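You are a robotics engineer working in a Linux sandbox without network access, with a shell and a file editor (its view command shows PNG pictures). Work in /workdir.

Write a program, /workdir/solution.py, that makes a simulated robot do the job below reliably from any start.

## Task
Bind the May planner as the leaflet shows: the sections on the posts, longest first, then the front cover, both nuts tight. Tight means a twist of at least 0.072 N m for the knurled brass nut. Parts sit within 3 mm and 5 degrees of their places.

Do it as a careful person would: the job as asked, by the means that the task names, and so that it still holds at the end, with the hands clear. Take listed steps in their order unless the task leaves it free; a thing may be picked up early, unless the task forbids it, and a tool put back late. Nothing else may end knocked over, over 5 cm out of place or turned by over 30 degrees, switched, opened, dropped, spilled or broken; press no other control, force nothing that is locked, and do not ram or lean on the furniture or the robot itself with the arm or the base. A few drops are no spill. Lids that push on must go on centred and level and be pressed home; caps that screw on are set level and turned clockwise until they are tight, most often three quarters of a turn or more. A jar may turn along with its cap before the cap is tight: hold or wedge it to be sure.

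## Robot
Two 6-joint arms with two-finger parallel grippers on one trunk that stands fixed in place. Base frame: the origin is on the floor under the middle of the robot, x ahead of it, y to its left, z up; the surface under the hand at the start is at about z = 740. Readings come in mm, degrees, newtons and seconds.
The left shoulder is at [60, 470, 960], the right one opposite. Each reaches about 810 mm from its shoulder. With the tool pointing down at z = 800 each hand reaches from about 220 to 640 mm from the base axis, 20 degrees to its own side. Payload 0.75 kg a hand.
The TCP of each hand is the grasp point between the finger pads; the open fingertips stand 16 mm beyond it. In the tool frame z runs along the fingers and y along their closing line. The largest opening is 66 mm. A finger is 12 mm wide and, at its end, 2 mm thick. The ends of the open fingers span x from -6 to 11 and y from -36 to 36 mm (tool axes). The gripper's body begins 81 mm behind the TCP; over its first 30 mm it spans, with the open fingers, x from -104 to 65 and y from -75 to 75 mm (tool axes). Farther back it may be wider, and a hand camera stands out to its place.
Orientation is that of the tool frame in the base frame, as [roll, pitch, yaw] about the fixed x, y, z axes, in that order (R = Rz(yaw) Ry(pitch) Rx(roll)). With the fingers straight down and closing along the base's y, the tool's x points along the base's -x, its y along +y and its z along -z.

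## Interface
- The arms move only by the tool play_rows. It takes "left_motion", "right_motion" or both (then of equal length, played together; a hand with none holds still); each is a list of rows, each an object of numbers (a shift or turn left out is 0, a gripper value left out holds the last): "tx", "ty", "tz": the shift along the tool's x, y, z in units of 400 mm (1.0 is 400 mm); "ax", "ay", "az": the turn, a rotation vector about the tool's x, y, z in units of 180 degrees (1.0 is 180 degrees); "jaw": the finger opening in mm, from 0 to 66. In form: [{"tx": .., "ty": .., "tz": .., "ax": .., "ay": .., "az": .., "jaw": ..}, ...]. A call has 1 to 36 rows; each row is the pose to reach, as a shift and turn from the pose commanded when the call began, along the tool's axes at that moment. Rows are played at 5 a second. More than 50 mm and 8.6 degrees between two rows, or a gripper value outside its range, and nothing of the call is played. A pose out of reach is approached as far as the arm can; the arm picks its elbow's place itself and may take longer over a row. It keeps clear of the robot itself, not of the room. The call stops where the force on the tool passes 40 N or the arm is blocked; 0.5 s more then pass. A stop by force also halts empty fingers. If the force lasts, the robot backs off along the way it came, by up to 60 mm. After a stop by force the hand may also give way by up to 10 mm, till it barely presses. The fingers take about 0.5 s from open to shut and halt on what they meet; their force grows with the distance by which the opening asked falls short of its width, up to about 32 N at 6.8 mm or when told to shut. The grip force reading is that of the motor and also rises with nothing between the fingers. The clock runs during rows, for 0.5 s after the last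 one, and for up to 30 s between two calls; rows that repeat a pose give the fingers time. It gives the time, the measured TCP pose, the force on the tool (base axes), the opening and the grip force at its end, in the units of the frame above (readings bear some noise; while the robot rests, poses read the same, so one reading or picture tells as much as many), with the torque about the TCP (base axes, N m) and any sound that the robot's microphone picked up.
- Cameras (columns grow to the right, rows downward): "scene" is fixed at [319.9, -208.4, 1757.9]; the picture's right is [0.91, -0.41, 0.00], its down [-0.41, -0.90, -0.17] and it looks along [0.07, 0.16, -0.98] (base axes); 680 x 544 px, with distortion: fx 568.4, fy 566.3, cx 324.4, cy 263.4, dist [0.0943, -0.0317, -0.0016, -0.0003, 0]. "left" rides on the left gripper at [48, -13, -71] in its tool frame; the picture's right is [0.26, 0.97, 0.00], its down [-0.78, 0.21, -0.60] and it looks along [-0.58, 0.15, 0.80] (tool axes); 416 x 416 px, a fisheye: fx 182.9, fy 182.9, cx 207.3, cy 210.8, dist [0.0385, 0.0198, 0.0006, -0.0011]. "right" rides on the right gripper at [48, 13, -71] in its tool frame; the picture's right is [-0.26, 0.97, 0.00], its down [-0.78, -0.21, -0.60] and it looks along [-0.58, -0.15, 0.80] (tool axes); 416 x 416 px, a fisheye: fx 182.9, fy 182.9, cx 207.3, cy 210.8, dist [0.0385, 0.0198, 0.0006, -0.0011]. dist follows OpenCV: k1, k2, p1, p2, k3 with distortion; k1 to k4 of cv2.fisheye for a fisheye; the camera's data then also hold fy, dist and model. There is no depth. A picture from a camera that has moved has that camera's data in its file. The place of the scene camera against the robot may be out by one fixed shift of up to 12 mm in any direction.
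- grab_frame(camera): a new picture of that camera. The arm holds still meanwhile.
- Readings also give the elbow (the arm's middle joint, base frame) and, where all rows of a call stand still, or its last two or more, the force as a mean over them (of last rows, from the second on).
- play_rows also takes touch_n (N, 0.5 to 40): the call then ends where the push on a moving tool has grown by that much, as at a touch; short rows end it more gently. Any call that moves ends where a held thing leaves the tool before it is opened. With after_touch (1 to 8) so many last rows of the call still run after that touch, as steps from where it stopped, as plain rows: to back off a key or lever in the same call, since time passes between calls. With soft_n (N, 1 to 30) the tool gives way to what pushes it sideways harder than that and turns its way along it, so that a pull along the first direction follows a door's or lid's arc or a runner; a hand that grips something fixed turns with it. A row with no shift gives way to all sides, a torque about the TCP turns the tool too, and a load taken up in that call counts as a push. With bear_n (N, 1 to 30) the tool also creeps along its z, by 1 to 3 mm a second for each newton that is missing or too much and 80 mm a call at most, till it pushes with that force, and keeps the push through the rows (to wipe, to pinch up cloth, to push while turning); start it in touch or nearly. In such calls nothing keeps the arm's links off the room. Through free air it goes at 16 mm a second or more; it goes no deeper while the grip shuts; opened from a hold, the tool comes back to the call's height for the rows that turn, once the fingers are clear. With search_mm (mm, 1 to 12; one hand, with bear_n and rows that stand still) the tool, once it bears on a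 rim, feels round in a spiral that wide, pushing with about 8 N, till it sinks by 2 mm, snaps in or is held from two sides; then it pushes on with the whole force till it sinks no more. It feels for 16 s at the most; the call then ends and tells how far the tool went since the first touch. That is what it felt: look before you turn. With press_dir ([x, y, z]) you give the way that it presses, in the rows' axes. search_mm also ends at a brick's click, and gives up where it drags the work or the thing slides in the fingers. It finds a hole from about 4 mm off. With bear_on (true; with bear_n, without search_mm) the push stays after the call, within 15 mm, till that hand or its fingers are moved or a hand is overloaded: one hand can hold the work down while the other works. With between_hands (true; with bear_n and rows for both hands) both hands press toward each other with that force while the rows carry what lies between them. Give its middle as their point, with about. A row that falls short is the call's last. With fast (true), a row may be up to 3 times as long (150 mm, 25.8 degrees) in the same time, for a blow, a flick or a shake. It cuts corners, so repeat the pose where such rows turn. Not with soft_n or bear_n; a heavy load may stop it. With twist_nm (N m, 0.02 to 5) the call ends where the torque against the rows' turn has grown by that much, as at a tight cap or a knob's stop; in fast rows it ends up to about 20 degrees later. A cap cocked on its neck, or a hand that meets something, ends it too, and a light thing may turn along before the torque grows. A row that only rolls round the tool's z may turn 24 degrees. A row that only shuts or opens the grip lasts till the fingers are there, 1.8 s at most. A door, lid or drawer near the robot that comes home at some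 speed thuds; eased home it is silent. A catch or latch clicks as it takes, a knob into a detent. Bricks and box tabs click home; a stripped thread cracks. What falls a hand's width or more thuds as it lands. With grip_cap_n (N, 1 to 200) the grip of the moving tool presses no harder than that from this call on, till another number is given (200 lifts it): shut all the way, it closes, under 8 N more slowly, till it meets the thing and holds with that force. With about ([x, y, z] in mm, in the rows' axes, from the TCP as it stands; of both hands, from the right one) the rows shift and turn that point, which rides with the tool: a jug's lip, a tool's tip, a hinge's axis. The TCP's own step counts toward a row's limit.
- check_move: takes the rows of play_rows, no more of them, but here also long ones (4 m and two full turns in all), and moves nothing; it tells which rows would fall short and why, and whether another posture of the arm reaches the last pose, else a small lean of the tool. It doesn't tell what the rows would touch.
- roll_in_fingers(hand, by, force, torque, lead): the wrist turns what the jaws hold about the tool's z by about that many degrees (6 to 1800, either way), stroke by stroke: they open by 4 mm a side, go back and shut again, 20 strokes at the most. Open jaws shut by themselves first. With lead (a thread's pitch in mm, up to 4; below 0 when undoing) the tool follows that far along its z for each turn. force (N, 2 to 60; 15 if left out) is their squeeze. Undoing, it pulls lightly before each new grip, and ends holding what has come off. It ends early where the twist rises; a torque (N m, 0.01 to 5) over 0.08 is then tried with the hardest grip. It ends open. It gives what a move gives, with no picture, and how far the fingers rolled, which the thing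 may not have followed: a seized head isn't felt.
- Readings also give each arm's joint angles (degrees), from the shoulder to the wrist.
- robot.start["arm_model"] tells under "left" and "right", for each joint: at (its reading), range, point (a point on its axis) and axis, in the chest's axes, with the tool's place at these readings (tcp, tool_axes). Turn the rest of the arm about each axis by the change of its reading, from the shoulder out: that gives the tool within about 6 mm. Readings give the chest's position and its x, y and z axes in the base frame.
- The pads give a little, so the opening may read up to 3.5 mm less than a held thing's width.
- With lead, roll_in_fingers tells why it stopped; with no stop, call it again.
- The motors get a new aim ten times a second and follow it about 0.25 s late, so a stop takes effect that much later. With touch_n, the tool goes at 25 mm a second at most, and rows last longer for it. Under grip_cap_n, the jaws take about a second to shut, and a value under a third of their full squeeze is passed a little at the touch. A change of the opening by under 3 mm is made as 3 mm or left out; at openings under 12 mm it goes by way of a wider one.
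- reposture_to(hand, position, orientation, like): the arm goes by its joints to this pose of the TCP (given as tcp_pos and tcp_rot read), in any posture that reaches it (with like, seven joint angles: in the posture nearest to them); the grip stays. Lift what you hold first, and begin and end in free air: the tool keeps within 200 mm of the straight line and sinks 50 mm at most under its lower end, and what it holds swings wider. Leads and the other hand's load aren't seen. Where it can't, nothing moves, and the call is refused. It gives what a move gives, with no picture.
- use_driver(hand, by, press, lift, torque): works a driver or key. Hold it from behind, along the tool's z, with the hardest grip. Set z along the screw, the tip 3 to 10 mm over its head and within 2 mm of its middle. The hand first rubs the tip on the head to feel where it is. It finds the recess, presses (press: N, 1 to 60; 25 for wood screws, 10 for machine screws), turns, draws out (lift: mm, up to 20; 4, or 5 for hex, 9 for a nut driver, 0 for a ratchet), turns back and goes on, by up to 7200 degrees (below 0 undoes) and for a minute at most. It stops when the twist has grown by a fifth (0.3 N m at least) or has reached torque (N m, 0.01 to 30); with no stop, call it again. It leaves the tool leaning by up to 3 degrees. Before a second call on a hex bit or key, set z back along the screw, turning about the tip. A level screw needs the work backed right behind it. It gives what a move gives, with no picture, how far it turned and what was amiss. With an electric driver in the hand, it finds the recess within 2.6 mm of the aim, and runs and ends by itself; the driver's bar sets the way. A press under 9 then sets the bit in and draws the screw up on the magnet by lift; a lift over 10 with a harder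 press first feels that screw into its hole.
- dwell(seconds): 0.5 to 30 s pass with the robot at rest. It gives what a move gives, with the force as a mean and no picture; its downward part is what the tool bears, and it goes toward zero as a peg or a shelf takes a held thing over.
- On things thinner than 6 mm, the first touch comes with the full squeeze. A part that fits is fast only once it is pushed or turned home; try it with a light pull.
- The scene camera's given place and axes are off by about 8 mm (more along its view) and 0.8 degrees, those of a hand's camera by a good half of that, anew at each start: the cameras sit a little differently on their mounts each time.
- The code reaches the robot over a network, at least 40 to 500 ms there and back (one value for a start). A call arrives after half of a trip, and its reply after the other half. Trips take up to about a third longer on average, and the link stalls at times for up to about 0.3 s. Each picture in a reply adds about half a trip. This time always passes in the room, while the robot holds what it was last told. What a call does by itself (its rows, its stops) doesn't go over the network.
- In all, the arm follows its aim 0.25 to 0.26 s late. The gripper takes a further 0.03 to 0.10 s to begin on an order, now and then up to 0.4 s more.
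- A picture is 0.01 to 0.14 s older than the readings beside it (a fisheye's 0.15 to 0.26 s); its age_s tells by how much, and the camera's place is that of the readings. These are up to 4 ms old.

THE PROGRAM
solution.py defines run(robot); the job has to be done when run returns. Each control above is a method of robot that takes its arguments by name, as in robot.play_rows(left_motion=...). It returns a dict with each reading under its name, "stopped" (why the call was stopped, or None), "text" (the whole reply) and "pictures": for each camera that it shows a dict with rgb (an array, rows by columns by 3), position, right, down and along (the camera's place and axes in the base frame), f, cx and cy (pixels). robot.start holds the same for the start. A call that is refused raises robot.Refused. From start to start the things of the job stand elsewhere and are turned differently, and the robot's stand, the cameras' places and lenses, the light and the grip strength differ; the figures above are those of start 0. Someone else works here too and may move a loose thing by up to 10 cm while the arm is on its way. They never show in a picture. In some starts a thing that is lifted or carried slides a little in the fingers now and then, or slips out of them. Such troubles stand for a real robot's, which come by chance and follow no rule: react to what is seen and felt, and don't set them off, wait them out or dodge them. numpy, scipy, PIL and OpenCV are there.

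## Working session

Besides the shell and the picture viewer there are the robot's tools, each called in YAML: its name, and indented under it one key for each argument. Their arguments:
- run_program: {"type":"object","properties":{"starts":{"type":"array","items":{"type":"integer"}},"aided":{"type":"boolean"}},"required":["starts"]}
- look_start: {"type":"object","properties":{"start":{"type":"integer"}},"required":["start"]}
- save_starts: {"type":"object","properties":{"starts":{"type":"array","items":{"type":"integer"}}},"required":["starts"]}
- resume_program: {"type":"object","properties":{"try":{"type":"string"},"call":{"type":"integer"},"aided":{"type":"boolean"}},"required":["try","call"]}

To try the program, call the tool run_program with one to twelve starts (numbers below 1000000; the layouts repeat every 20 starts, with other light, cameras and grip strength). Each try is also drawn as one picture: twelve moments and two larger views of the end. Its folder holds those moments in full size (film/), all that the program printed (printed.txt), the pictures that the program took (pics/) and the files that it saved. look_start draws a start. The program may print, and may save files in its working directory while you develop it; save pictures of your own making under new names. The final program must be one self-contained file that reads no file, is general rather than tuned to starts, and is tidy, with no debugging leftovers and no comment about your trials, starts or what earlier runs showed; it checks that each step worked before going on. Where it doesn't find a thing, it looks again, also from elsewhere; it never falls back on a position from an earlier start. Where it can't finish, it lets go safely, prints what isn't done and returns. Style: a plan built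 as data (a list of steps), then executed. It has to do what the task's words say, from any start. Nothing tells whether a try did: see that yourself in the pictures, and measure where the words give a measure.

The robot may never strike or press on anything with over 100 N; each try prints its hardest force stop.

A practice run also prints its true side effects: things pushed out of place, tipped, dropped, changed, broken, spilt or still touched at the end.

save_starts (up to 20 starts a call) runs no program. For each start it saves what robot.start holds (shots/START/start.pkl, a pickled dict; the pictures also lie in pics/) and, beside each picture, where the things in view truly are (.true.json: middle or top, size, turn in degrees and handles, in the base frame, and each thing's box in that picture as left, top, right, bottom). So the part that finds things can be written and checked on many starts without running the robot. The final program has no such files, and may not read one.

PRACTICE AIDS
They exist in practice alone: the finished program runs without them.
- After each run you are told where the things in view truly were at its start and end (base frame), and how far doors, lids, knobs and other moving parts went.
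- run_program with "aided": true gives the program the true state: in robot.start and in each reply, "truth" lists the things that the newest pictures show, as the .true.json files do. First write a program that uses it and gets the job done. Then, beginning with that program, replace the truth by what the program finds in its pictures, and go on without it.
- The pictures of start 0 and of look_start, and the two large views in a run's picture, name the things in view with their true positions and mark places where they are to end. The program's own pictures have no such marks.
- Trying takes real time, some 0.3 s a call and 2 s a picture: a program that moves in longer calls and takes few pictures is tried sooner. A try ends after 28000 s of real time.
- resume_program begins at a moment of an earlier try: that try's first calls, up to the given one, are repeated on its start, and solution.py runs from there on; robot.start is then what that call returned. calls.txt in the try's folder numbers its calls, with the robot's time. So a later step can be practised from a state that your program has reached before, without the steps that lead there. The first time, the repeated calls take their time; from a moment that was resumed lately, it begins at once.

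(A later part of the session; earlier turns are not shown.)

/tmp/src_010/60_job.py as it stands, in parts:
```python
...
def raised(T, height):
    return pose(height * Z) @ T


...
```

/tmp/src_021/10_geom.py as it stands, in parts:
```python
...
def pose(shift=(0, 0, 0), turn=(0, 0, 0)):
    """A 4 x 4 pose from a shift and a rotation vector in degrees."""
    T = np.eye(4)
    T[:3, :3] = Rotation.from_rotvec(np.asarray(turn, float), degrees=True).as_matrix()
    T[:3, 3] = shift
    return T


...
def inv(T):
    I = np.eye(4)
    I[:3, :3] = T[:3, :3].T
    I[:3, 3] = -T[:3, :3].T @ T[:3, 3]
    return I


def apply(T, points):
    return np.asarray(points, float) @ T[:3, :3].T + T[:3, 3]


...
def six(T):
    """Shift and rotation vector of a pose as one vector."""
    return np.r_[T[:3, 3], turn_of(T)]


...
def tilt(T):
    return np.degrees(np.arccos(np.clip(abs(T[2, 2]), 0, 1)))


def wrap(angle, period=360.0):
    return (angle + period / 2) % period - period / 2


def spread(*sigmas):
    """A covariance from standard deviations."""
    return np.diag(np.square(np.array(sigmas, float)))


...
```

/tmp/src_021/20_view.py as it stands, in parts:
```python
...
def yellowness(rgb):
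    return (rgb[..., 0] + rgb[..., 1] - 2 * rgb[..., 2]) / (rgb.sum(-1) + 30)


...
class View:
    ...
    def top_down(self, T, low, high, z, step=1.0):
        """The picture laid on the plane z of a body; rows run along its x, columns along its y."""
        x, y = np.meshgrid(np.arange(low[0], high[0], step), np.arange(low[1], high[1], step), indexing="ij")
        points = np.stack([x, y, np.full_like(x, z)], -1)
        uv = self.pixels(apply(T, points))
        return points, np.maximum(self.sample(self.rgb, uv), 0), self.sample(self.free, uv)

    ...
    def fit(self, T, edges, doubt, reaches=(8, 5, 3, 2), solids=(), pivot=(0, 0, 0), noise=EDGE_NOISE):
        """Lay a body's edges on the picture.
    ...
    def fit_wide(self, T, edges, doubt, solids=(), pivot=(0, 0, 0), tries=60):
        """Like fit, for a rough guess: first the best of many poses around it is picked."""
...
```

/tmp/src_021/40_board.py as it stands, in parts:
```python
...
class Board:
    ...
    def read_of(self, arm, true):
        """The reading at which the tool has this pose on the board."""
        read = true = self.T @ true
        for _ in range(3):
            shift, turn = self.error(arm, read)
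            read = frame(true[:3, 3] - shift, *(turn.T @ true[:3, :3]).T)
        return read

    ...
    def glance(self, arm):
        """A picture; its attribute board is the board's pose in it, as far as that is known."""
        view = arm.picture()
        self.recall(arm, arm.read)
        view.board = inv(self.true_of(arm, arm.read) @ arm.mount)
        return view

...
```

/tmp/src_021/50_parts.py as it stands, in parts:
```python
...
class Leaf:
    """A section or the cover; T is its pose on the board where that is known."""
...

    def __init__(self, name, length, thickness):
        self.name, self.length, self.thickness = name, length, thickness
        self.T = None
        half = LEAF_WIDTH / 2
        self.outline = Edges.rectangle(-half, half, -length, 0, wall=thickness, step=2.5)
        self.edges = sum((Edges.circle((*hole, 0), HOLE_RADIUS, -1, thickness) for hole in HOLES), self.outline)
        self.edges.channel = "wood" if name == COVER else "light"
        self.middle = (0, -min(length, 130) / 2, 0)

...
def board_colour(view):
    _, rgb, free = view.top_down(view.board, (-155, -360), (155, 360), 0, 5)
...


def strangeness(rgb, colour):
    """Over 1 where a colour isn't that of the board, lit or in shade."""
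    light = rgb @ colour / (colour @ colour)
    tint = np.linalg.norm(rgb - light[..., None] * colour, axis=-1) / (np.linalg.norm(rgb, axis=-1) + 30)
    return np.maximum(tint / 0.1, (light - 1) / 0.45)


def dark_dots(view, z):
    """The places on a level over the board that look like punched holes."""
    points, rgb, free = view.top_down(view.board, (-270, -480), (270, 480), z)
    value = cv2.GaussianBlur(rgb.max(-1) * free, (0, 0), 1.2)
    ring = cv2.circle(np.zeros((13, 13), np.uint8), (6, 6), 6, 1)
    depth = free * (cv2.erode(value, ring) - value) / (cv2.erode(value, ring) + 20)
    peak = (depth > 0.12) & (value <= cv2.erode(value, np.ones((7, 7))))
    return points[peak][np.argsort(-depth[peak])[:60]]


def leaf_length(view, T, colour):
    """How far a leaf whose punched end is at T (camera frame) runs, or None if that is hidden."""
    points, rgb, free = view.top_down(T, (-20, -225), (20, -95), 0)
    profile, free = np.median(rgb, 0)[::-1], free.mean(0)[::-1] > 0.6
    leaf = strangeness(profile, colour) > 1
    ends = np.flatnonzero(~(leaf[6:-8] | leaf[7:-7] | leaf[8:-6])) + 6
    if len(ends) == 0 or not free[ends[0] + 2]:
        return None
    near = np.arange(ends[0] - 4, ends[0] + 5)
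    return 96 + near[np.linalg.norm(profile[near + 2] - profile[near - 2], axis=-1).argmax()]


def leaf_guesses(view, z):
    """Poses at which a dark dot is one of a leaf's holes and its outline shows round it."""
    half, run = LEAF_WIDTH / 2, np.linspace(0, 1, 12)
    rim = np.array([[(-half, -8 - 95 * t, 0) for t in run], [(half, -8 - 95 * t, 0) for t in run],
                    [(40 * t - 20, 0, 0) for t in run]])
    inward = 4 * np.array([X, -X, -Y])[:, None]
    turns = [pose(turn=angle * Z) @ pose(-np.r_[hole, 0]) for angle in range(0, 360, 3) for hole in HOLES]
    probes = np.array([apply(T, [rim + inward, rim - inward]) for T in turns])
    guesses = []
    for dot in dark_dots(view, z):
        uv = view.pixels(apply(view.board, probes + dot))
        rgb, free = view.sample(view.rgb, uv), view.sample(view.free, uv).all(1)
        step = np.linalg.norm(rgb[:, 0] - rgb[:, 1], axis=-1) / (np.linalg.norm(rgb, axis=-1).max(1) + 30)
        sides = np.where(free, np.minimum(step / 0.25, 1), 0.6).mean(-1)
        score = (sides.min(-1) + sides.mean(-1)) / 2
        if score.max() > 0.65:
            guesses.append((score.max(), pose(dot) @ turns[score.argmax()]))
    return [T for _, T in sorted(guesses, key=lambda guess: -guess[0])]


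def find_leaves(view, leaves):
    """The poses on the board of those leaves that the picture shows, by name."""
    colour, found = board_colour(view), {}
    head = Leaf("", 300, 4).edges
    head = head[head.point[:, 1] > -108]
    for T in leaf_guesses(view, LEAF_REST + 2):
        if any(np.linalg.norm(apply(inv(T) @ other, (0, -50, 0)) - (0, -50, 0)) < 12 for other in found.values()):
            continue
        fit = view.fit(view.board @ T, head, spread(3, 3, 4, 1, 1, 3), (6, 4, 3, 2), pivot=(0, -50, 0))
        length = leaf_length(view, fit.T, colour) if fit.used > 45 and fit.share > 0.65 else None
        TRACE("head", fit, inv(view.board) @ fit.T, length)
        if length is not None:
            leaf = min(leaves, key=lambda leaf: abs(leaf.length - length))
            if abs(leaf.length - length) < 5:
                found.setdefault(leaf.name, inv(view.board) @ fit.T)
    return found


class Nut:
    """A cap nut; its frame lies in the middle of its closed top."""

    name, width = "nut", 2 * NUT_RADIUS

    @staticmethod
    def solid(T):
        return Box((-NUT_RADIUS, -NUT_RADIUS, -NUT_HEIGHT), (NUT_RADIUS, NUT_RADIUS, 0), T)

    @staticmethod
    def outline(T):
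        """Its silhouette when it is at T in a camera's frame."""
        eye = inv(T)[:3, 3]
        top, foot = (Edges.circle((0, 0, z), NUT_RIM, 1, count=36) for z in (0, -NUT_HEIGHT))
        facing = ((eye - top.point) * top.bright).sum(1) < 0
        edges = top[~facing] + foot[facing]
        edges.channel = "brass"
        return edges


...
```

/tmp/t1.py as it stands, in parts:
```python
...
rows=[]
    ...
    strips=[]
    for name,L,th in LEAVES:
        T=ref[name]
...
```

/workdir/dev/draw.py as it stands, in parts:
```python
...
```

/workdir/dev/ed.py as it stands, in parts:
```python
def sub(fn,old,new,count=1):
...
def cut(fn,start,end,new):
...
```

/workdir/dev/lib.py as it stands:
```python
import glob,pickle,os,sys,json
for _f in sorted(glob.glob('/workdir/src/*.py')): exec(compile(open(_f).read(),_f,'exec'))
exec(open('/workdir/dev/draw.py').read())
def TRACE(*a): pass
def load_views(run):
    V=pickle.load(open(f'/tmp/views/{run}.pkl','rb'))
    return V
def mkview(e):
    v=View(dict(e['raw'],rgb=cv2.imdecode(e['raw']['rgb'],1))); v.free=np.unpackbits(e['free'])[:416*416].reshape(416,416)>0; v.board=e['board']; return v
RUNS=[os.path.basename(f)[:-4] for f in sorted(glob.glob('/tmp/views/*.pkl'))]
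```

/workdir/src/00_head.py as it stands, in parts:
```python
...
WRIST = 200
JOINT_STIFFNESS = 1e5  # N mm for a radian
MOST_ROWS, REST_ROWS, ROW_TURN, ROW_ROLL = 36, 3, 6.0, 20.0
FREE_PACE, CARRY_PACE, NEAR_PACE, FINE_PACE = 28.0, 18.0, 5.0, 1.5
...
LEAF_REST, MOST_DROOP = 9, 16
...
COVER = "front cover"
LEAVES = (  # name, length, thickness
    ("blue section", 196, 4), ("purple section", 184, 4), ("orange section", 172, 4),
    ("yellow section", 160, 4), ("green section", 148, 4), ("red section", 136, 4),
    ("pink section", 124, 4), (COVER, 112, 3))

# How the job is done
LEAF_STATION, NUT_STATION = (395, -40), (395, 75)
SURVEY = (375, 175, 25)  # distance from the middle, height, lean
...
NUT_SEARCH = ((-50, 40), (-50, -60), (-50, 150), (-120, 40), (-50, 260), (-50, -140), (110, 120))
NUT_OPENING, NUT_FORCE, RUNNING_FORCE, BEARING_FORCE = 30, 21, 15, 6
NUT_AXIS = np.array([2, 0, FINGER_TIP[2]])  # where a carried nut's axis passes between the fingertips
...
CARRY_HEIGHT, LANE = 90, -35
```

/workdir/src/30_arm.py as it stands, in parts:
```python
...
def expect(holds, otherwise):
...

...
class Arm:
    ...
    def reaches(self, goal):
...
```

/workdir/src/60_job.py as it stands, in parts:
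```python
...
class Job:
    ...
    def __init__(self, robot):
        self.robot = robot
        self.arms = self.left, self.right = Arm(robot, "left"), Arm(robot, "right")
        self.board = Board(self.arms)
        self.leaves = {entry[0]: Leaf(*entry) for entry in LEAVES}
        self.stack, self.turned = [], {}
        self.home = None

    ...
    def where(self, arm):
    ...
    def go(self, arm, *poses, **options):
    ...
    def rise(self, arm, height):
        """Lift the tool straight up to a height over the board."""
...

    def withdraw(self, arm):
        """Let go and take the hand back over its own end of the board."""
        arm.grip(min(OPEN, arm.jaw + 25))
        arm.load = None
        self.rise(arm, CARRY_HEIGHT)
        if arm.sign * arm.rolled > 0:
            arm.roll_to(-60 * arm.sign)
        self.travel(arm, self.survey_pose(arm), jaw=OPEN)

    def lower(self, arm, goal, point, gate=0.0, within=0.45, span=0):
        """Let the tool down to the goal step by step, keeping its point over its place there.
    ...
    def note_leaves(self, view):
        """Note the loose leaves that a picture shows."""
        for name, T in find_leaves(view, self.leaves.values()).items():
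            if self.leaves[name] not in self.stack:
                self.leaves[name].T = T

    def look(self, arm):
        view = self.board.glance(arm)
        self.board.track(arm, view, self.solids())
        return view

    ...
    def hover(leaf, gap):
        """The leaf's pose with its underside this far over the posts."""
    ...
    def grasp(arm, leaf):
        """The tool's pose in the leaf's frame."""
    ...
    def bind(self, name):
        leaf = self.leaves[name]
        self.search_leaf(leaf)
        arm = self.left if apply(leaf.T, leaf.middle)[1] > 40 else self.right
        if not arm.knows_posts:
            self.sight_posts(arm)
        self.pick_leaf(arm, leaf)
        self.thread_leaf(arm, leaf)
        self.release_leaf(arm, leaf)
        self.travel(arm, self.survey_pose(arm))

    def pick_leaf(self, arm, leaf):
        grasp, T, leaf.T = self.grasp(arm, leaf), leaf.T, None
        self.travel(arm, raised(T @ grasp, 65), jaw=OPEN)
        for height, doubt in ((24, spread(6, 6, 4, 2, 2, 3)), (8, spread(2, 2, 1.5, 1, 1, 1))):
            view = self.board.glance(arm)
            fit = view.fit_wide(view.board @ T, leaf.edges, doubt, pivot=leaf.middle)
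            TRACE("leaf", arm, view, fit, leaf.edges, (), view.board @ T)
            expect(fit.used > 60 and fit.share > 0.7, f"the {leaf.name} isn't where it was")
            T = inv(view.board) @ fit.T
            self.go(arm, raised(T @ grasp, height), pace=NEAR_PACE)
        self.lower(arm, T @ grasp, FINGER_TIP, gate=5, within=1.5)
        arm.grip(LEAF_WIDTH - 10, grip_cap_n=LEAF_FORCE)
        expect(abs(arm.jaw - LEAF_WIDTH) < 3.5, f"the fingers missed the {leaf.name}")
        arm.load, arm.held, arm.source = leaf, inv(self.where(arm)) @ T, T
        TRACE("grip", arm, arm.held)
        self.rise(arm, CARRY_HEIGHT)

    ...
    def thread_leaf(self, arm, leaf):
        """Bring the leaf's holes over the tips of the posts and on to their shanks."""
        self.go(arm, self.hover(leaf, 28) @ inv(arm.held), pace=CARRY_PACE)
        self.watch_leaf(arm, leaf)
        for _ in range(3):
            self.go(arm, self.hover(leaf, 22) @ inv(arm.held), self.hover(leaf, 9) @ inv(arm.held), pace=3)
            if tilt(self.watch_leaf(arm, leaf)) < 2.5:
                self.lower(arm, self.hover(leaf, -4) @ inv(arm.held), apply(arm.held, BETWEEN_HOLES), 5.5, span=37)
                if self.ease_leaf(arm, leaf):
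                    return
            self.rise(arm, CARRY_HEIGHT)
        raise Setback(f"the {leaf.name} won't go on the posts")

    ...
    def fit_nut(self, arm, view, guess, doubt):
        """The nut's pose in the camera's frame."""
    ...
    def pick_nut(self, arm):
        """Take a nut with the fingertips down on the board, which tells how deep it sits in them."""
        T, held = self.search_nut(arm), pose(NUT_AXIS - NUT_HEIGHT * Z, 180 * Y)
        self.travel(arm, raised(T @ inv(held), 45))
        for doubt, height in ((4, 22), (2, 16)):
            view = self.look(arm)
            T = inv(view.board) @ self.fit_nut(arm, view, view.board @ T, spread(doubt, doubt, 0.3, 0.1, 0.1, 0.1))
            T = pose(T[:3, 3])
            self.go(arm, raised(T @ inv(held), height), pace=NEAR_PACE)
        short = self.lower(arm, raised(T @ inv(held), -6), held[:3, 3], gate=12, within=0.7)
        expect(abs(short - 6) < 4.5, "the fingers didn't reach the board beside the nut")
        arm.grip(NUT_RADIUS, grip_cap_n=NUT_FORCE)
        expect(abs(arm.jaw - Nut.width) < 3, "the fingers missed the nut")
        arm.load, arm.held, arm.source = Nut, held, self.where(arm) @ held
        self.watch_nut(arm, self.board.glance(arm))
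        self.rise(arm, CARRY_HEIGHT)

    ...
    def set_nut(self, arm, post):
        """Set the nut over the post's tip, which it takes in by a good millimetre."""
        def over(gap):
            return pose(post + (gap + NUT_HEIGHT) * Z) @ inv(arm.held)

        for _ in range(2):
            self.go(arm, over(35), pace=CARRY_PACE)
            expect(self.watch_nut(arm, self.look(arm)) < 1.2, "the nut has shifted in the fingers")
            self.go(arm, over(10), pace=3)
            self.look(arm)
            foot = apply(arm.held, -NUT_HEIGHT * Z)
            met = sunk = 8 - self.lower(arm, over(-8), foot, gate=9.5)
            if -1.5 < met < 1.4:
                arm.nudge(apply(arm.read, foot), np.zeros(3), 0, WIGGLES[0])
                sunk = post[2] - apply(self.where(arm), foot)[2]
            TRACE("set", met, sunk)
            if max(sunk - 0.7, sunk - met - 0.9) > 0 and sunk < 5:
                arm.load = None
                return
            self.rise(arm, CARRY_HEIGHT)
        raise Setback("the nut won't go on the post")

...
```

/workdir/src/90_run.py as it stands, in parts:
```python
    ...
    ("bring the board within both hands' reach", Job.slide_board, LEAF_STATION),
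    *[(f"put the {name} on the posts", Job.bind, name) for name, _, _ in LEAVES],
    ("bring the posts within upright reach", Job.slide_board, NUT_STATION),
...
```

View /tmp/m.png

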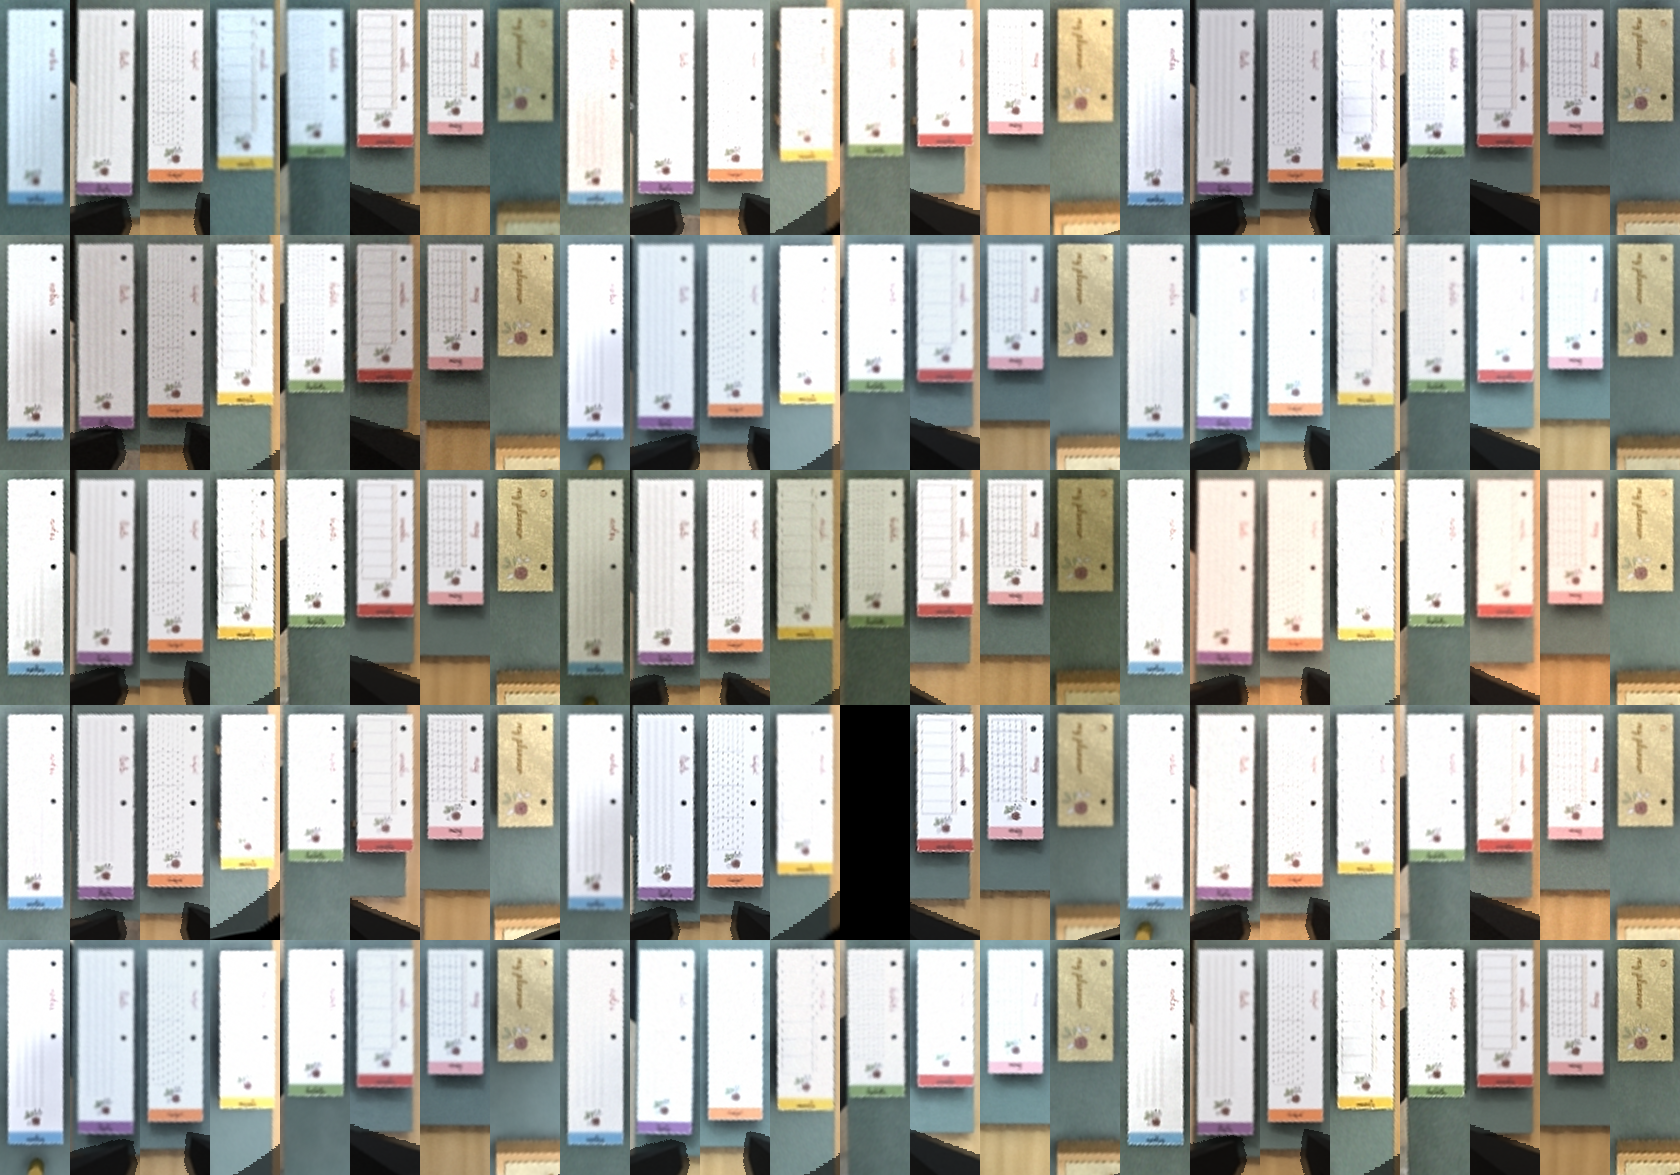

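```bash
cd /workdir && cat > /tmp/t2.py <<'E'
exec(open('/workdir/dev/lib.py').read())
np.set_printoptions(precision=2,suppress=True,linewidth=200)
def tint(rgb): return rgb/(rgb.mean(-1,keepdims=True)+1e-3)
D={n:[] for n,_,_ in LEAVES}
head=Leaf("",300,4).edges; head=head[head.point[:,1]>-108]
for run_ in RUNS:
    V=load_views(run_); ref=dict([e for e in V if e['step']==4][0]['leaves'])
    cases=[]
    for e in [e for e in V if e['step']==3][-2:]:
        for name,T in ref.items():
            if T is not None and (e['side']=='left')==(T[1,3]>0): cases.append((e,name,e['board']@T,'far'))
    for e in V:
        for tag,T,u,s,n in e['fits']:
            if tag=='leaf' and u>0.7*s and 4<=e['step']<=11: cases.append((e,LEAVES[e['step']-4][0],T,'near'))
    for e,name,T,kind in cases:
        v=mkview(e); fit=v.fit(T,head,spread(3,3,4,1,1,3),(6,4,3,2),pivot=(0,-50,0))
        _,rgb,free=v.top_down(fit.T,(-24,-215),(24,-20),0)
        prof,free=np.median(rgb,0)[::-1],free.mean(0)[::-1]>0.6
        face=np.median(prof[:70],0)
        rel=prof/face; t=tint(rel)-1; sat=np.linalg.norm(t,axis=1)
        c=(sat>0.08)|(rel.mean(1)<0.6); ends=np.flatnonzero(c[70:-4]&c[72:-2]&c[74:])+70
        if len(ends)==0 or ends[0]>180: D[name].append([np.nan]*7+[kind=='far']); continue
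        near=np.arange(ends[0]-3,ends[0]+5); w=near[np.linalg.norm(prof[near+2]-prof[near-2],axis=1).argmax()]
        D[name].append([w+21+12,*t[w+4:w+9].mean(0),rel[w+4:w+9].mean(),yellowness(face)-yellowness(board_colour(v)),free[w+6],kind=='far'])
for n,L,_ in LEAVES:
    A=np.array(D[n],float); print(n,L,len(A),'nan',np.isnan(A[:,0]).sum(),'hidden',(A[:,6]==0).sum()); A=A[A[:,6]==1]
    for p in (0,5,50,95,100): print('   ',np.percentile(A[:,:6],p,axis=0), 'hue',np.percentile(np.degrees(np.arctan2(np.sqrt(3)*(A[:,2]-A[:,3]),2*A[:,1]-A[:,2]-A[:,3])),p).round())
E
python /tmp/t2.py
```

```text
blue section 196 31 nan 0 hidden 3
    [194.    -0.3    0.     0.19   0.54  -0.03] hue -158.0
    [194.    -0.3    0.     0.22   0.56  -0.02] hue -157.0
    [195.    -0.28   0.02   0.24   0.63   0.  ] hue -155.0
    [196.    -0.25   0.04   0.29   0.71   0.06] hue -151.0
    [196.    -0.22   0.04   0.29   0.72   0.06] hue -151.0
purple section 184 49 nan 0 hidden 2
    [182.    -0.3   -0.23   0.09   0.51  -0.02] hue -157.0
    [182.    -0.29  -0.22   0.1    0.53  -0.01] hue -157.0
    [184.     0.07  -0.21   0.14   0.57   0.  ] hue -71.0
    [196.     0.11   0.03   0.26   0.65   0.05] hue -57.0
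    [196.     0.13   0.04   0.28   0.74   0.09] hue -53.0
orange section 172 51 nan 0 hidden 0
    [112.     0.05  -0.23  -0.43   0.53  -0.06] hue -78.0
    [170.     0.07  -0.22  -0.42   0.53  -0.03] hue -73.0
    [172.     0.44  -0.09  -0.36   0.63   0.  ] hue 20.0
    [183.     0.51  -0.05   0.15   0.75   0.06] hue 23.0
    [183.     0.54  -0.03   0.16   0.91   0.09] hue 24.0
yellow section 160 47 nan 0 hidden 0
    [112.    -0.05  -0.09  -0.59   0.57  -0.03] hue -143.0
    [159.     0.2   -0.09  -0.56   0.59  -0.02] hue 20.0
    [160.     0.39   0.13  -0.44   0.66   0.  ] hue 44.0
    [171.     0.51   0.15  -0.35   0.83   0.06] hue 54.0
    [171.     0.52   0.17   0.06   0.92   0.08] hue 59.0
green section 148 46 nan 0 hidden 0
    [147.    -0.05   0.12  -0.58   0.49  -0.04] hue 42.0
    [147.    -0.04   0.12  -0.56   0.51  -0.03] hue 43.0
    [148.     0.01   0.16  -0.2    0.59  -0.  ] hue 88.0
    [160.     0.42   0.19  -0.13   0.68   0.06] hue 102.0
    [160.     0.44   0.21  -0.12   0.71   0.06] hue 107.0
red section 136 43 nan 0 hidden 0
    [114.    -0.07  -0.34  -0.43   0.37  -0.03] hue -158.0
    [135.    -0.03  -0.34  -0.42   0.37  -0.03] hue -2.0
    [137.     0.55  -0.26  -0.3    0.51  -0.01] hue 4.0
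    [148.     0.75   0.19  -0.15   0.6    0.08] hue 97.0
    [148.     0.76   0.2    0.06   0.94   0.09] hue 99.0
pink section 124 43 nan 0 hidden 0
    [123.     0.08  -0.33  -0.43   0.37  -0.03] hue -32.0
    [123.     0.13  -0.33  -0.42   0.39  -0.02] hue -21.0
    [124.     0.21  -0.11  -0.1    0.75   0.  ] hue -1.0
    [135.     0.74  -0.1   -0.02   0.84   0.08] hue 4.0
    [136.     0.75  -0.09   0.     0.92   0.09] hue 4.0
front cover 112 43 nan 0 hidden 0
    [100.    -0.21  -0.12  -0.12   0.47  -0.01] hue -156.0
    [123.    -0.2   -0.12  -0.11   0.49  -0.01] hue -148.0
    [123.    -0.19  -0.02   0.2    0.58   0.18] hue -146.0
    [124.     0.22  -0.01   0.22   0.77   0.2 ] hue -0.0
    [124.     0.23   0.01   0.22   0.94   0.21] hue 1.0
```

```bash
cd /workdir && cat > /tmp/e2.py <<'E'
import sys; sys.path.insert(0,'/workdir/dev')
from ed import *
cut('00_head.py','LEAVES = (','\n# How the job','''TAB = 12
LEAVES = (  # name, length, thickness, hue of the tab
    ("blue section", 196, 4, -155), ("purple section", 184, 4, -68), ("orange section", 172, 4, 20),
    ("yellow section", 160, 4, 49), ("green section", 148, 4, 95), ("red section", 136, 4, 3),
    ("pink section", 124, 4, -10), (COVER, 112, 3, None))
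''')
sub('00_head.py',"NUT_OPENING, NUT_FORCE, RUNNING_FORCE, BEARING_FORCE = 30, 21, 15, 6","NUT_OPENING, NUT_FORCE, BEARING_FORCE = 30, 21, 5")
sub('00_head.py',"JOINT_STIFFNESS = 1e5","JOINT_STIFFNESS = 1.5e5")
sub('60_job.py',"RUNNING_FORCE","NUT_FORCE")
sub('90_run.py',"for name, _, _ in LEAVES","for name, *_ in LEAVES")
sub('50_parts.py','''    def __init__(self, name, length, thickness):
        self.name, self.length, self.thickness = name, length, thickness
''','''    def __init__(self, name, length, thickness, hue=None):
        self.name, self.length, self.thickness, self.hue = name, length, thickness, hue
''')
cut('50_parts.py','def strangeness','def dark_dots','')
cut('50_parts.py','def leaf_length','def leaf_guesses','''def leaf_name(view, T):
    """Which leaf has its punched end at T (camera frame), or None.

    The cover is tan; a section is white up to a tab, whose place and hue tell which it is.
    """
    points, rgb, free = view.top_down(T, (-24, -210), (24, -20), 0)
    page = free & (points[..., 1] > -95)
    if page.sum() < 500:
        return None
    face = np.median(rgb[page], 0)
    if yellowness(face) - yellowness(board_colour(view)) > 0.12:
        return COVER
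    tint = rgb / (face + 1)
    tint = free[..., None] * (tint / (tint.mean(-1, keepdims=True) + 0.01) - 1)
    tint = np.median(tint, 0)[::-1][75:]
    strength = np.linalg.norm(tint, axis=-1)
    starts = np.flatnonzero(np.minimum(strength[:-8], np.minimum(strength[3:-5], strength[6:-2])) > 0.11)
    if len(starts):
        red, green, blue = colour = tint[starts[0] + 3:starts[0] + 8].mean(0)
        start = 96 + starts[0] + np.argmax(strength[starts[0]:] > 0.5 * np.linalg.norm(colour))
        hue = np.degrees(np.arctan2(np.sqrt(3) * (green - blue), 2 * red - green - blue))
        TRACE("tab", start + TAB, hue)
        for name, length, _, own_hue in LEAVES[:-1]:
            if abs(start + TAB - length) < 7 and abs(wrap(hue - own_hue)) < (28 if name[0] == "p" else 15):
                return name
    return None


''')
E
python /tmp/e2.py; sed -i 's/for name,L,th in LEAVES/for name,L,th,_ in LEAVES/' /tmp/t1.py; cat > /tmp/t2.py <<'E'
exec(open('/workdir/dev/lib.py').read())
np.set_printoptions(precision=2,suppress=True,linewidth=200)
D={n:[] for n,*_ in LEAVES}; last=[None]
def TRACE(tag,*a): last[0]=a
head=Leaf("",300,4).edges; head=head[head.point[:,1]>-108]
for run_ in RUNS:
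    V=load_views(run_); ref=dict([e for e in V if e['step']==4][0]['leaves']); first=5 if run_[:3]=='020' else 4
    cases=[]
    for e in [e for e in V if e['step']==3][-2:]:
        for name,T in ref.items():
            if T is not None and (e['side']=='left')==(T[1,3]>0): cases.append((e,name,e['board']@T,'far'))
    for e in V:
        for tag,T,u,s,n in e['fits']:
            if tag in('leaf','held') and u>0.7*s and first<=e['step']<first+8: cases.append((e,LEAVES[e['step']-first][0],T,tag))
    for e,name,T,kind in cases:
        if kind=='held': continue
        v=mkview(e); fit=v.fit(T,head,spread(3,3,4,1,1,3),(6,4,3,2),pivot=(0,-50,0)); last[0]=None
        got=leaf_name(v,fit.T)
        if got!=name: print(run_,e['n'],e['side'],kind,name,'->',got,last[0])
        if last[0]: D[name].append(last[0])
for n,L,*_ in LEAVES[:-1]: print(n,L,np.percentile(D[n],(0,3,50,97,100),axis=0).T.ravel())
E
python /tmp/t2.py
```

```text
020_start2 12 left far green section -> None (np.int64(148), np.float64(77.91019369773308))
020_start2 45 left leaf green section -> None (np.int64(148), np.float64(78.58776921789833))
020_start9 16 left leaf blue section -> None None
020_start9 19 left leaf blue section -> None None
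021_start18 16 left leaf blue section -> None None
021_start3 14 left leaf blue section -> None None
021_start8 10 right far pink section -> None (np.int64(139), np.float64(-172.75944790168722))
021_start9 14 left leaf blue section -> None None
blue section 196 [ 195.    195.    196.    196.    196.   -157.22 -157.06 -155.35 -150.24 -149.86]
purple section 184 [183.   183.   184.   186.   186.   -95.61 -90.05 -66.79 -53.98 -52.01]
orange section 172 [171.   171.   172.   174.   175.    18.    18.32  20.9   22.62  23.31]
yellow section 160 [160.   160.   160.   161.   161.    42.71  43.38  44.3   55.21  58.31]
green section 148 [148.   148.   148.   148.77 149.    77.91  80.17  91.04 106.09 107.47]
red section 136 [136.   136.   137.   138.   138.    -2.14  -1.99   3.61   4.45   4.66]
pink section 124 [ 124.    124.    124.    126.48  139.   -172.76  -28.35   -1.71   -0.51   -0.46]
```

```bash
cd /workdir && cat > /tmp/e3.py <<'E'
import sys; sys.path.insert(0,'/workdir/dev')
from ed import *
sub('00_head.py','184, 4, -68)','184, 4, -72)'); sub('00_head.py','148, 4, 95)','148, 4, 93)'); sub('00_head.py','124, 4, -10)','124, 4, -12)')
sub('50_parts.py','(28 if name[0] == "p" else 15)','25'); sub('50_parts.py','> 0.11)','> 0.075)')
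sub('50_parts.py','''    def __init__(self, name, length, thickness, hue=None):
        self.name, self.length, self.thickness, self.hue = name, length, thickness, hue
''','''    def __init__(self, name, length, thickness):
        self.name, self.length, self.thickness = name, length, thickness
''')
sub('60_job.py','{entry[0]: Leaf(*entry) for entry in LEAVES}','{name: Leaf(name, length, thickness) for name, length, thickness, _ in LEAVES}')
cut('50_parts.py','def find_leaves','class Nut','''def find_leaves(view):
    """The poses on the board of those leaves that the picture shows, by name."""
    found, head = {}, Leaf("", 300, 4).edges
    head = head[head.point[:, 1] > -108]
    for T in leaf_guesses(view, LEAF_REST + 2):
        if any(np.linalg.norm(apply(inv(T) @ other, (0, -50, 0)) - (0, -50, 0)) < 12 for other in found.values()):
            continue
        fit = view.fit(view.board @ T, head, spread(3, 3, 4, 1, 1, 3), (6, 4, 3, 2), pivot=(0, -50, 0))
        if 0.5 < fit.share < 0.85:
            askew = view.fit_wide(fit.T, head, spread(3, 3, 8, 6, 8, 2), pivot=(0, -50, 0), tries=30)
            fit = askew if askew.share > fit.share + 0.1 else fit
        name = leaf_name(view, fit.T) if fit.used > 45 and fit.share > 0.65 else None
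        TRACE("head", fit, inv(view.board) @ fit.T, name)
        if name:
            found.setdefault(name, inv(view.board) @ fit.T)
    return found


''')
sub('60_job.py','find_leaves(view, self.leaves.values())','find_leaves(view)')
sub('60_job.py','''    def withdraw(self, arm):''','''    def carry(self, arm, T):
        """Bring a load to T from beside the cradle, so that it hangs over the posts no longer than it must."""
        here = self.where(arm)
        lane = [pose((LANE - T[0, 3], y - T[1, 3], here[2, 3] - T[2, 3])) @ T for y in (here[1, 3], T[1, 3])]
        self.go(arm, *lane, T, pace=CARRY_PACE)

    def withdraw(self, arm):''')
sub('60_job.py','''        arm = self.left if apply(leaf.T, leaf.middle)[1] > 40 else self.right
''','''        arms = self.arms if apply(leaf.T, leaf.middle)[1] > 40 else self.arms[::-1]
        arm = max(arms, key=lambda arm: arm.reaches(self.board.read_of(arm, leaf.T @ self.grasp(arm, leaf))))
''')
sub('60_job.py','''((24, spread(6, 6, 4, 2, 2, 3)), (8, spread(2, 2, 1.5, 1, 1, 1)))''','''((24, spread(6, 6, 5, 3, 4, 3)), (8, spread(2, 2, 1.5, 1, 1, 1)))''')
sub('60_job.py','''            expect(fit.used > 60 and fit.share > 0.7, f"the {leaf.name} isn't where it was")
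''','''            expect(fit.used > 60 and fit.share > 0.7 and leaf_name(view, fit.T) in (leaf.name, None),
                   f"the {leaf.name} isn't where it was")
''')
sub('60_job.py','''        self.go(arm, self.hover(leaf, 28) @ inv(arm.held), pace=CARRY_PACE)
''','''        self.carry(arm, self.hover(leaf, 28) @ inv(arm.held))
''')
sub('60_job.py','''            view = self.look(arm)
            T = inv(view.board) @ self.fit_nut(arm, view, view.board @ T, spread(doubt, doubt, 0.3, 0.1, 0.1, 0.1))
''','''            view = self.board.glance(arm)
            T = inv(view.board) @ self.fit_nut(arm, view, view.board @ T, spread(doubt, doubt, 1, 0.1, 0.1, 0.1))
''')
sub('60_job.py','''        short = self.lower(arm, raised(T @ inv(held), -6), held[:3, 3], gate=12, within=0.7)
        expect(abs(short - 6) < 4.5,''','''        short = self.lower(arm, raised(T @ inv(held), -7), held[:3, 3], gate=13, within=0.7)
        TRACE("short", short)
        expect(abs(short - 7) < 6,''')
sub('60_job.py','''        for _ in range(2):
            self.go(arm, over(35), pace=CARRY_PACE)
''','''        self.carry(arm, over(30))
        for _ in range(2):
''')
sub('60_job.py','''                arm.load = None
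                return
            self.rise(arm, CARRY_HEIGHT)
''','''                arm.load = None
                return
            self.rise(arm, over(30)[2, 3])
''')
E
python /tmp/e3.py; python /tmp/t2.py | head -12; python - <<'E'
exec(open('/workdir/dev/lib.py').read())
s=pickle.load(open('/workdir/shots/0/start.pkl','rb'))
print(s['arm_model']['left']['range'])
E
```

```text
020_start8 34 right leaf orange section -> None (np.int64(113), np.float64(-139.47635081819138))
020_start9 16 left leaf blue section -> None None
020_start9 19 left leaf blue section -> None None
021_start11 30 right leaf orange section -> None (np.int64(108), np.float64(2.5035322097883013))
021_start18 16 left leaf blue section -> None None
021_start3 14 left leaf blue section -> None None
021_start8 56 right leaf red section -> None (np.int64(115), np.float64(-164.53893759591395))
021_start9 14 left leaf blue section -> None None
blue section 196 [ 194.    194.29  196.    196.    196.   -157.17 -157.06 -155.44 -149.04 -148.33]
purple section 184 [183.   183.   184.   186.   186.   -95.86 -90.17 -66.79 -54.   -52.01]
orange section 172 [ 108.    145.48  172.    174.    175.   -139.48   11.09   20.86   22.54   23.31]
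yellow section 160 [159.   160.   160.   161.   161.    42.72  43.39  44.33  55.52  58.72]
[[-175.0, 175.0], [-104.0, 70.0], [0.0, 0.0], [2.0, 178.0], [-175.0, 175.0], [-105.0, 126.0], [-175.0, 175.0]]
```

```bash
cd /workdir && cat > /tmp/t3.py <<'E'
exec(open('/workdir/dev/lib.py').read())
import time
np.set_printoptions(precision=1,suppress=True,linewidth=200)
bad=0;n=0;t=time.time()
for run_ in RUNS:
    V=load_views(run_); first=5 if run_[:3]=='020' else 4
    for e in [e for e in V if e['step']<=3 and e['fits'][0][0]=='track']:
        v=mkview(e); F=find_leaves(v); n+=1
        want={'left':('blue','yellow','green','front'),'right':('purple','orange','red','pink')}[e['side']]
        got={k.split()[0]:T for k,T in F.items()}
        miss=[w for w in want if w not in got]; odd=[(k,six(T)) for k,T in got.items() if abs(T[2,3]-13)>9 or tilt(T)>7 or (k not in want)]
        if miss or odd: print(run_,e['n'],e['side'],miss,odd)
print(n,time.time()-t)
E
python /tmp/t3.py
```

```text
020_start2 2 left ['yellow'] []
020_start2 10 left ['yellow'] []
020_start2 10 right ['red'] []
020_start2 12 left ['yellow'] []
020_start7 2 right ['purple'] []
020_start7 10 left ['yellow'] []
021_start11 2 right ['purple'] []
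021_start11 8 right ['purple'] []
021_start18 2 left ['yellow'] []
021_start18 2 right ['orange'] []
021_start18 10 left ['yellow'] []
021_start18 12 left ['yellow'] []
021_start3 2 right [] [('front', array([  50.4, -106.8,   14.5,    0.7,    1.2,  179.9]))]
021_start7 2 right ['purple'] []
021_start7 10 left ['yellow'] []
96 15.711469650268555
```

```bash
cd /workdir; ls; wc -l src/*.py; cat src/00_head.py
```

```text
dev
pics
runs
shots
solution.py
src
start0
   66 src/00_head.py
   77 src/10_geom.py
  252 src/20_view.py
  225 src/30_arm.py
  161 src/40_board.py
  158 src/50_parts.py
  527 src/60_job.py
   38 src/90_run.py
 1504 total
import cv2
import numpy as np
from scipy.spatial import ConvexHull
from scipy.spatial.transform import Rotation

# The robot
JOINTS = [0, 1, 3, 4, 5, 6]
FRICTION = np.radians([0.25, 0.6, 0.3, 0.15, 0.1, 0.2])
SAG = np.radians([0, 0.9, 0.5, 0, 0.1, 0])
MOST_SAG = np.radians(3)
WRIST = 200
JOINT_STIFFNESS = 1.5e5  # N mm for a radian
MOST_ROWS, REST_ROWS, ROW_TURN, ROW_ROLL = 36, 3, 6.0, 20.0
FREE_PACE, CARRY_PACE, NEAR_PACE, FINE_PACE = 28.0, 18.0, 5.0, 1.5
OPEN, HARDEST_GRIP, TOUCH = 66, 200, 4
ATTEMPTS = 6
LENS_CIRCLE = 0.505
EDGE_NOISE = 0.35
FINGER_TIP = (3.4, 0, 16.3)
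FINGER_OUTLINE = (  # from, to (y outward from the pad), the share that is used, the free side
    ((8.21, -0.04, 16.25), (-1.45, -0.04, 16.25), (0.25, 0.75), (0, 0, 1)),
    ((-1.45, -0.04, 16.25), (-25.91, 6.78, -50.76), (0.05, 0.9), (-1, 0, 0)),
    ((8.21, 2.09, 16.25), (16.99, 21.16, -27.48), (0.06, 0.75), (1, 1, 0)))
FINGER_SOLIDS = (
    [(8.2, 0, 16.3), (-1.5, 0, 16.3), (8.2, 2.1, 16.3), (-1.5, 2.1, 16.3), (18, 5.5, -35), (18, 24, -35),
     (-27, 6.5, -53), (-27, 26, -53), (18, 7, -75), (18, 27, -75), (-20, 7, -75), (-20, 27, -75)],
    [(18, 6, -33), (18, 27, -33), (24, 6, -38), (24, 27, -38), (26, 6, -46), (26, 27, -46),
     (24, 6, -53), (24, 27, -53), (18, 6, -58), (18, 27, -58)])
PALM_SOLID = [(x, y, z) for x in (-104, 15) for y in (-75, 75) for z in (-70, -100)]

# The binding board, in its own frame: the origin is the middle of its top
TABLE_HEIGHT = 740
BOARD_SIZE = (330, 740, 9)
CRADLE_X, CRADLE_HALF_WIDTH, CRADLE_ENDS, CRADLE_TOP = 50, 35.8, (84, 108.3), 15
BACK_BOARD_LENGTH = 200
STACK_TOP, POST_TOP = 46, 53
POSTS = np.array([(68, 86, POST_TOP), (68, 12, POST_TOP)])

# The planner's parts; a leaf's frame lies on its top, in the middle of its punched end
LEAF_WIDTH = 55
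HOLES, HOLE_RADIUS = ((18, -14), (18, -88)), 3
BETWEEN_HOLES = np.r_[np.mean(HOLES, 0), 0]
LEAF_REST, MOST_DROOP = 9, 16
NUT_RADIUS, NUT_RIM, NUT_HEIGHT = 8, 7.05, 12
COVER = "front cover"
TAB = 12
LEAVES = (  # name, length, thickness, hue of the tab
    ("blue section", 196, 4, -155), ("purple section", 184, 4, -72), ("orange section", 172, 4, 20),
    ("yellow section", 160, 4, 49), ("green section", 148, 4, 93), ("red section", 136, 4, 3),
    ("pink section", 124, 4, -12), (COVER, 112, 3, None))

# How the job is done
LEAF_STATION, NUT_STATION = (395, -40), (395, 75)
SURVEY = (375, 175, 25)  # distance from the middle, height, lean
SEARCH = ((0, 375, 175), (0, 180, 150), (-90, 300, 130), (90, 300, 130), (0, 460, 150))
SLIDE_LEAN, SLIDE_SQUEEZE = 22, 30
LEAF_LEAN, LEAF_GRIP, LEAF_FORCE, TIP_BELOW = 18, 60, 18, 0.5
WIGGLES = (2, 3, 4, 5, 6, 6, 6, 6)
NUT_SEARCH = ((-50, 40), (-50, -60), (-50, 150), (-120, 40), (-50, 260), (-50, -140), (110, 120))
NUT_OPENING, NUT_FORCE, BEARING_FORCE = 30, 21, 5
NUT_AXIS = np.array([2, 0, FINGER_TIP[2]])  # where a carried nut's axis passes between the fingertips
ROLL_AXIS = FINGER_TIP[2] * np.array([0, 0, 1])
TURNING_HEIGHT, PITCH = STACK_TOP + 5.5, 0.8
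STROKE, THREAD_TURN, MOST_TURN = 270, 2000, 4000
SLIP_TWIST, AMPLE_TWIST = 0.085, 0.13
CARRY_HEIGHT, LANE = 90, -35
```

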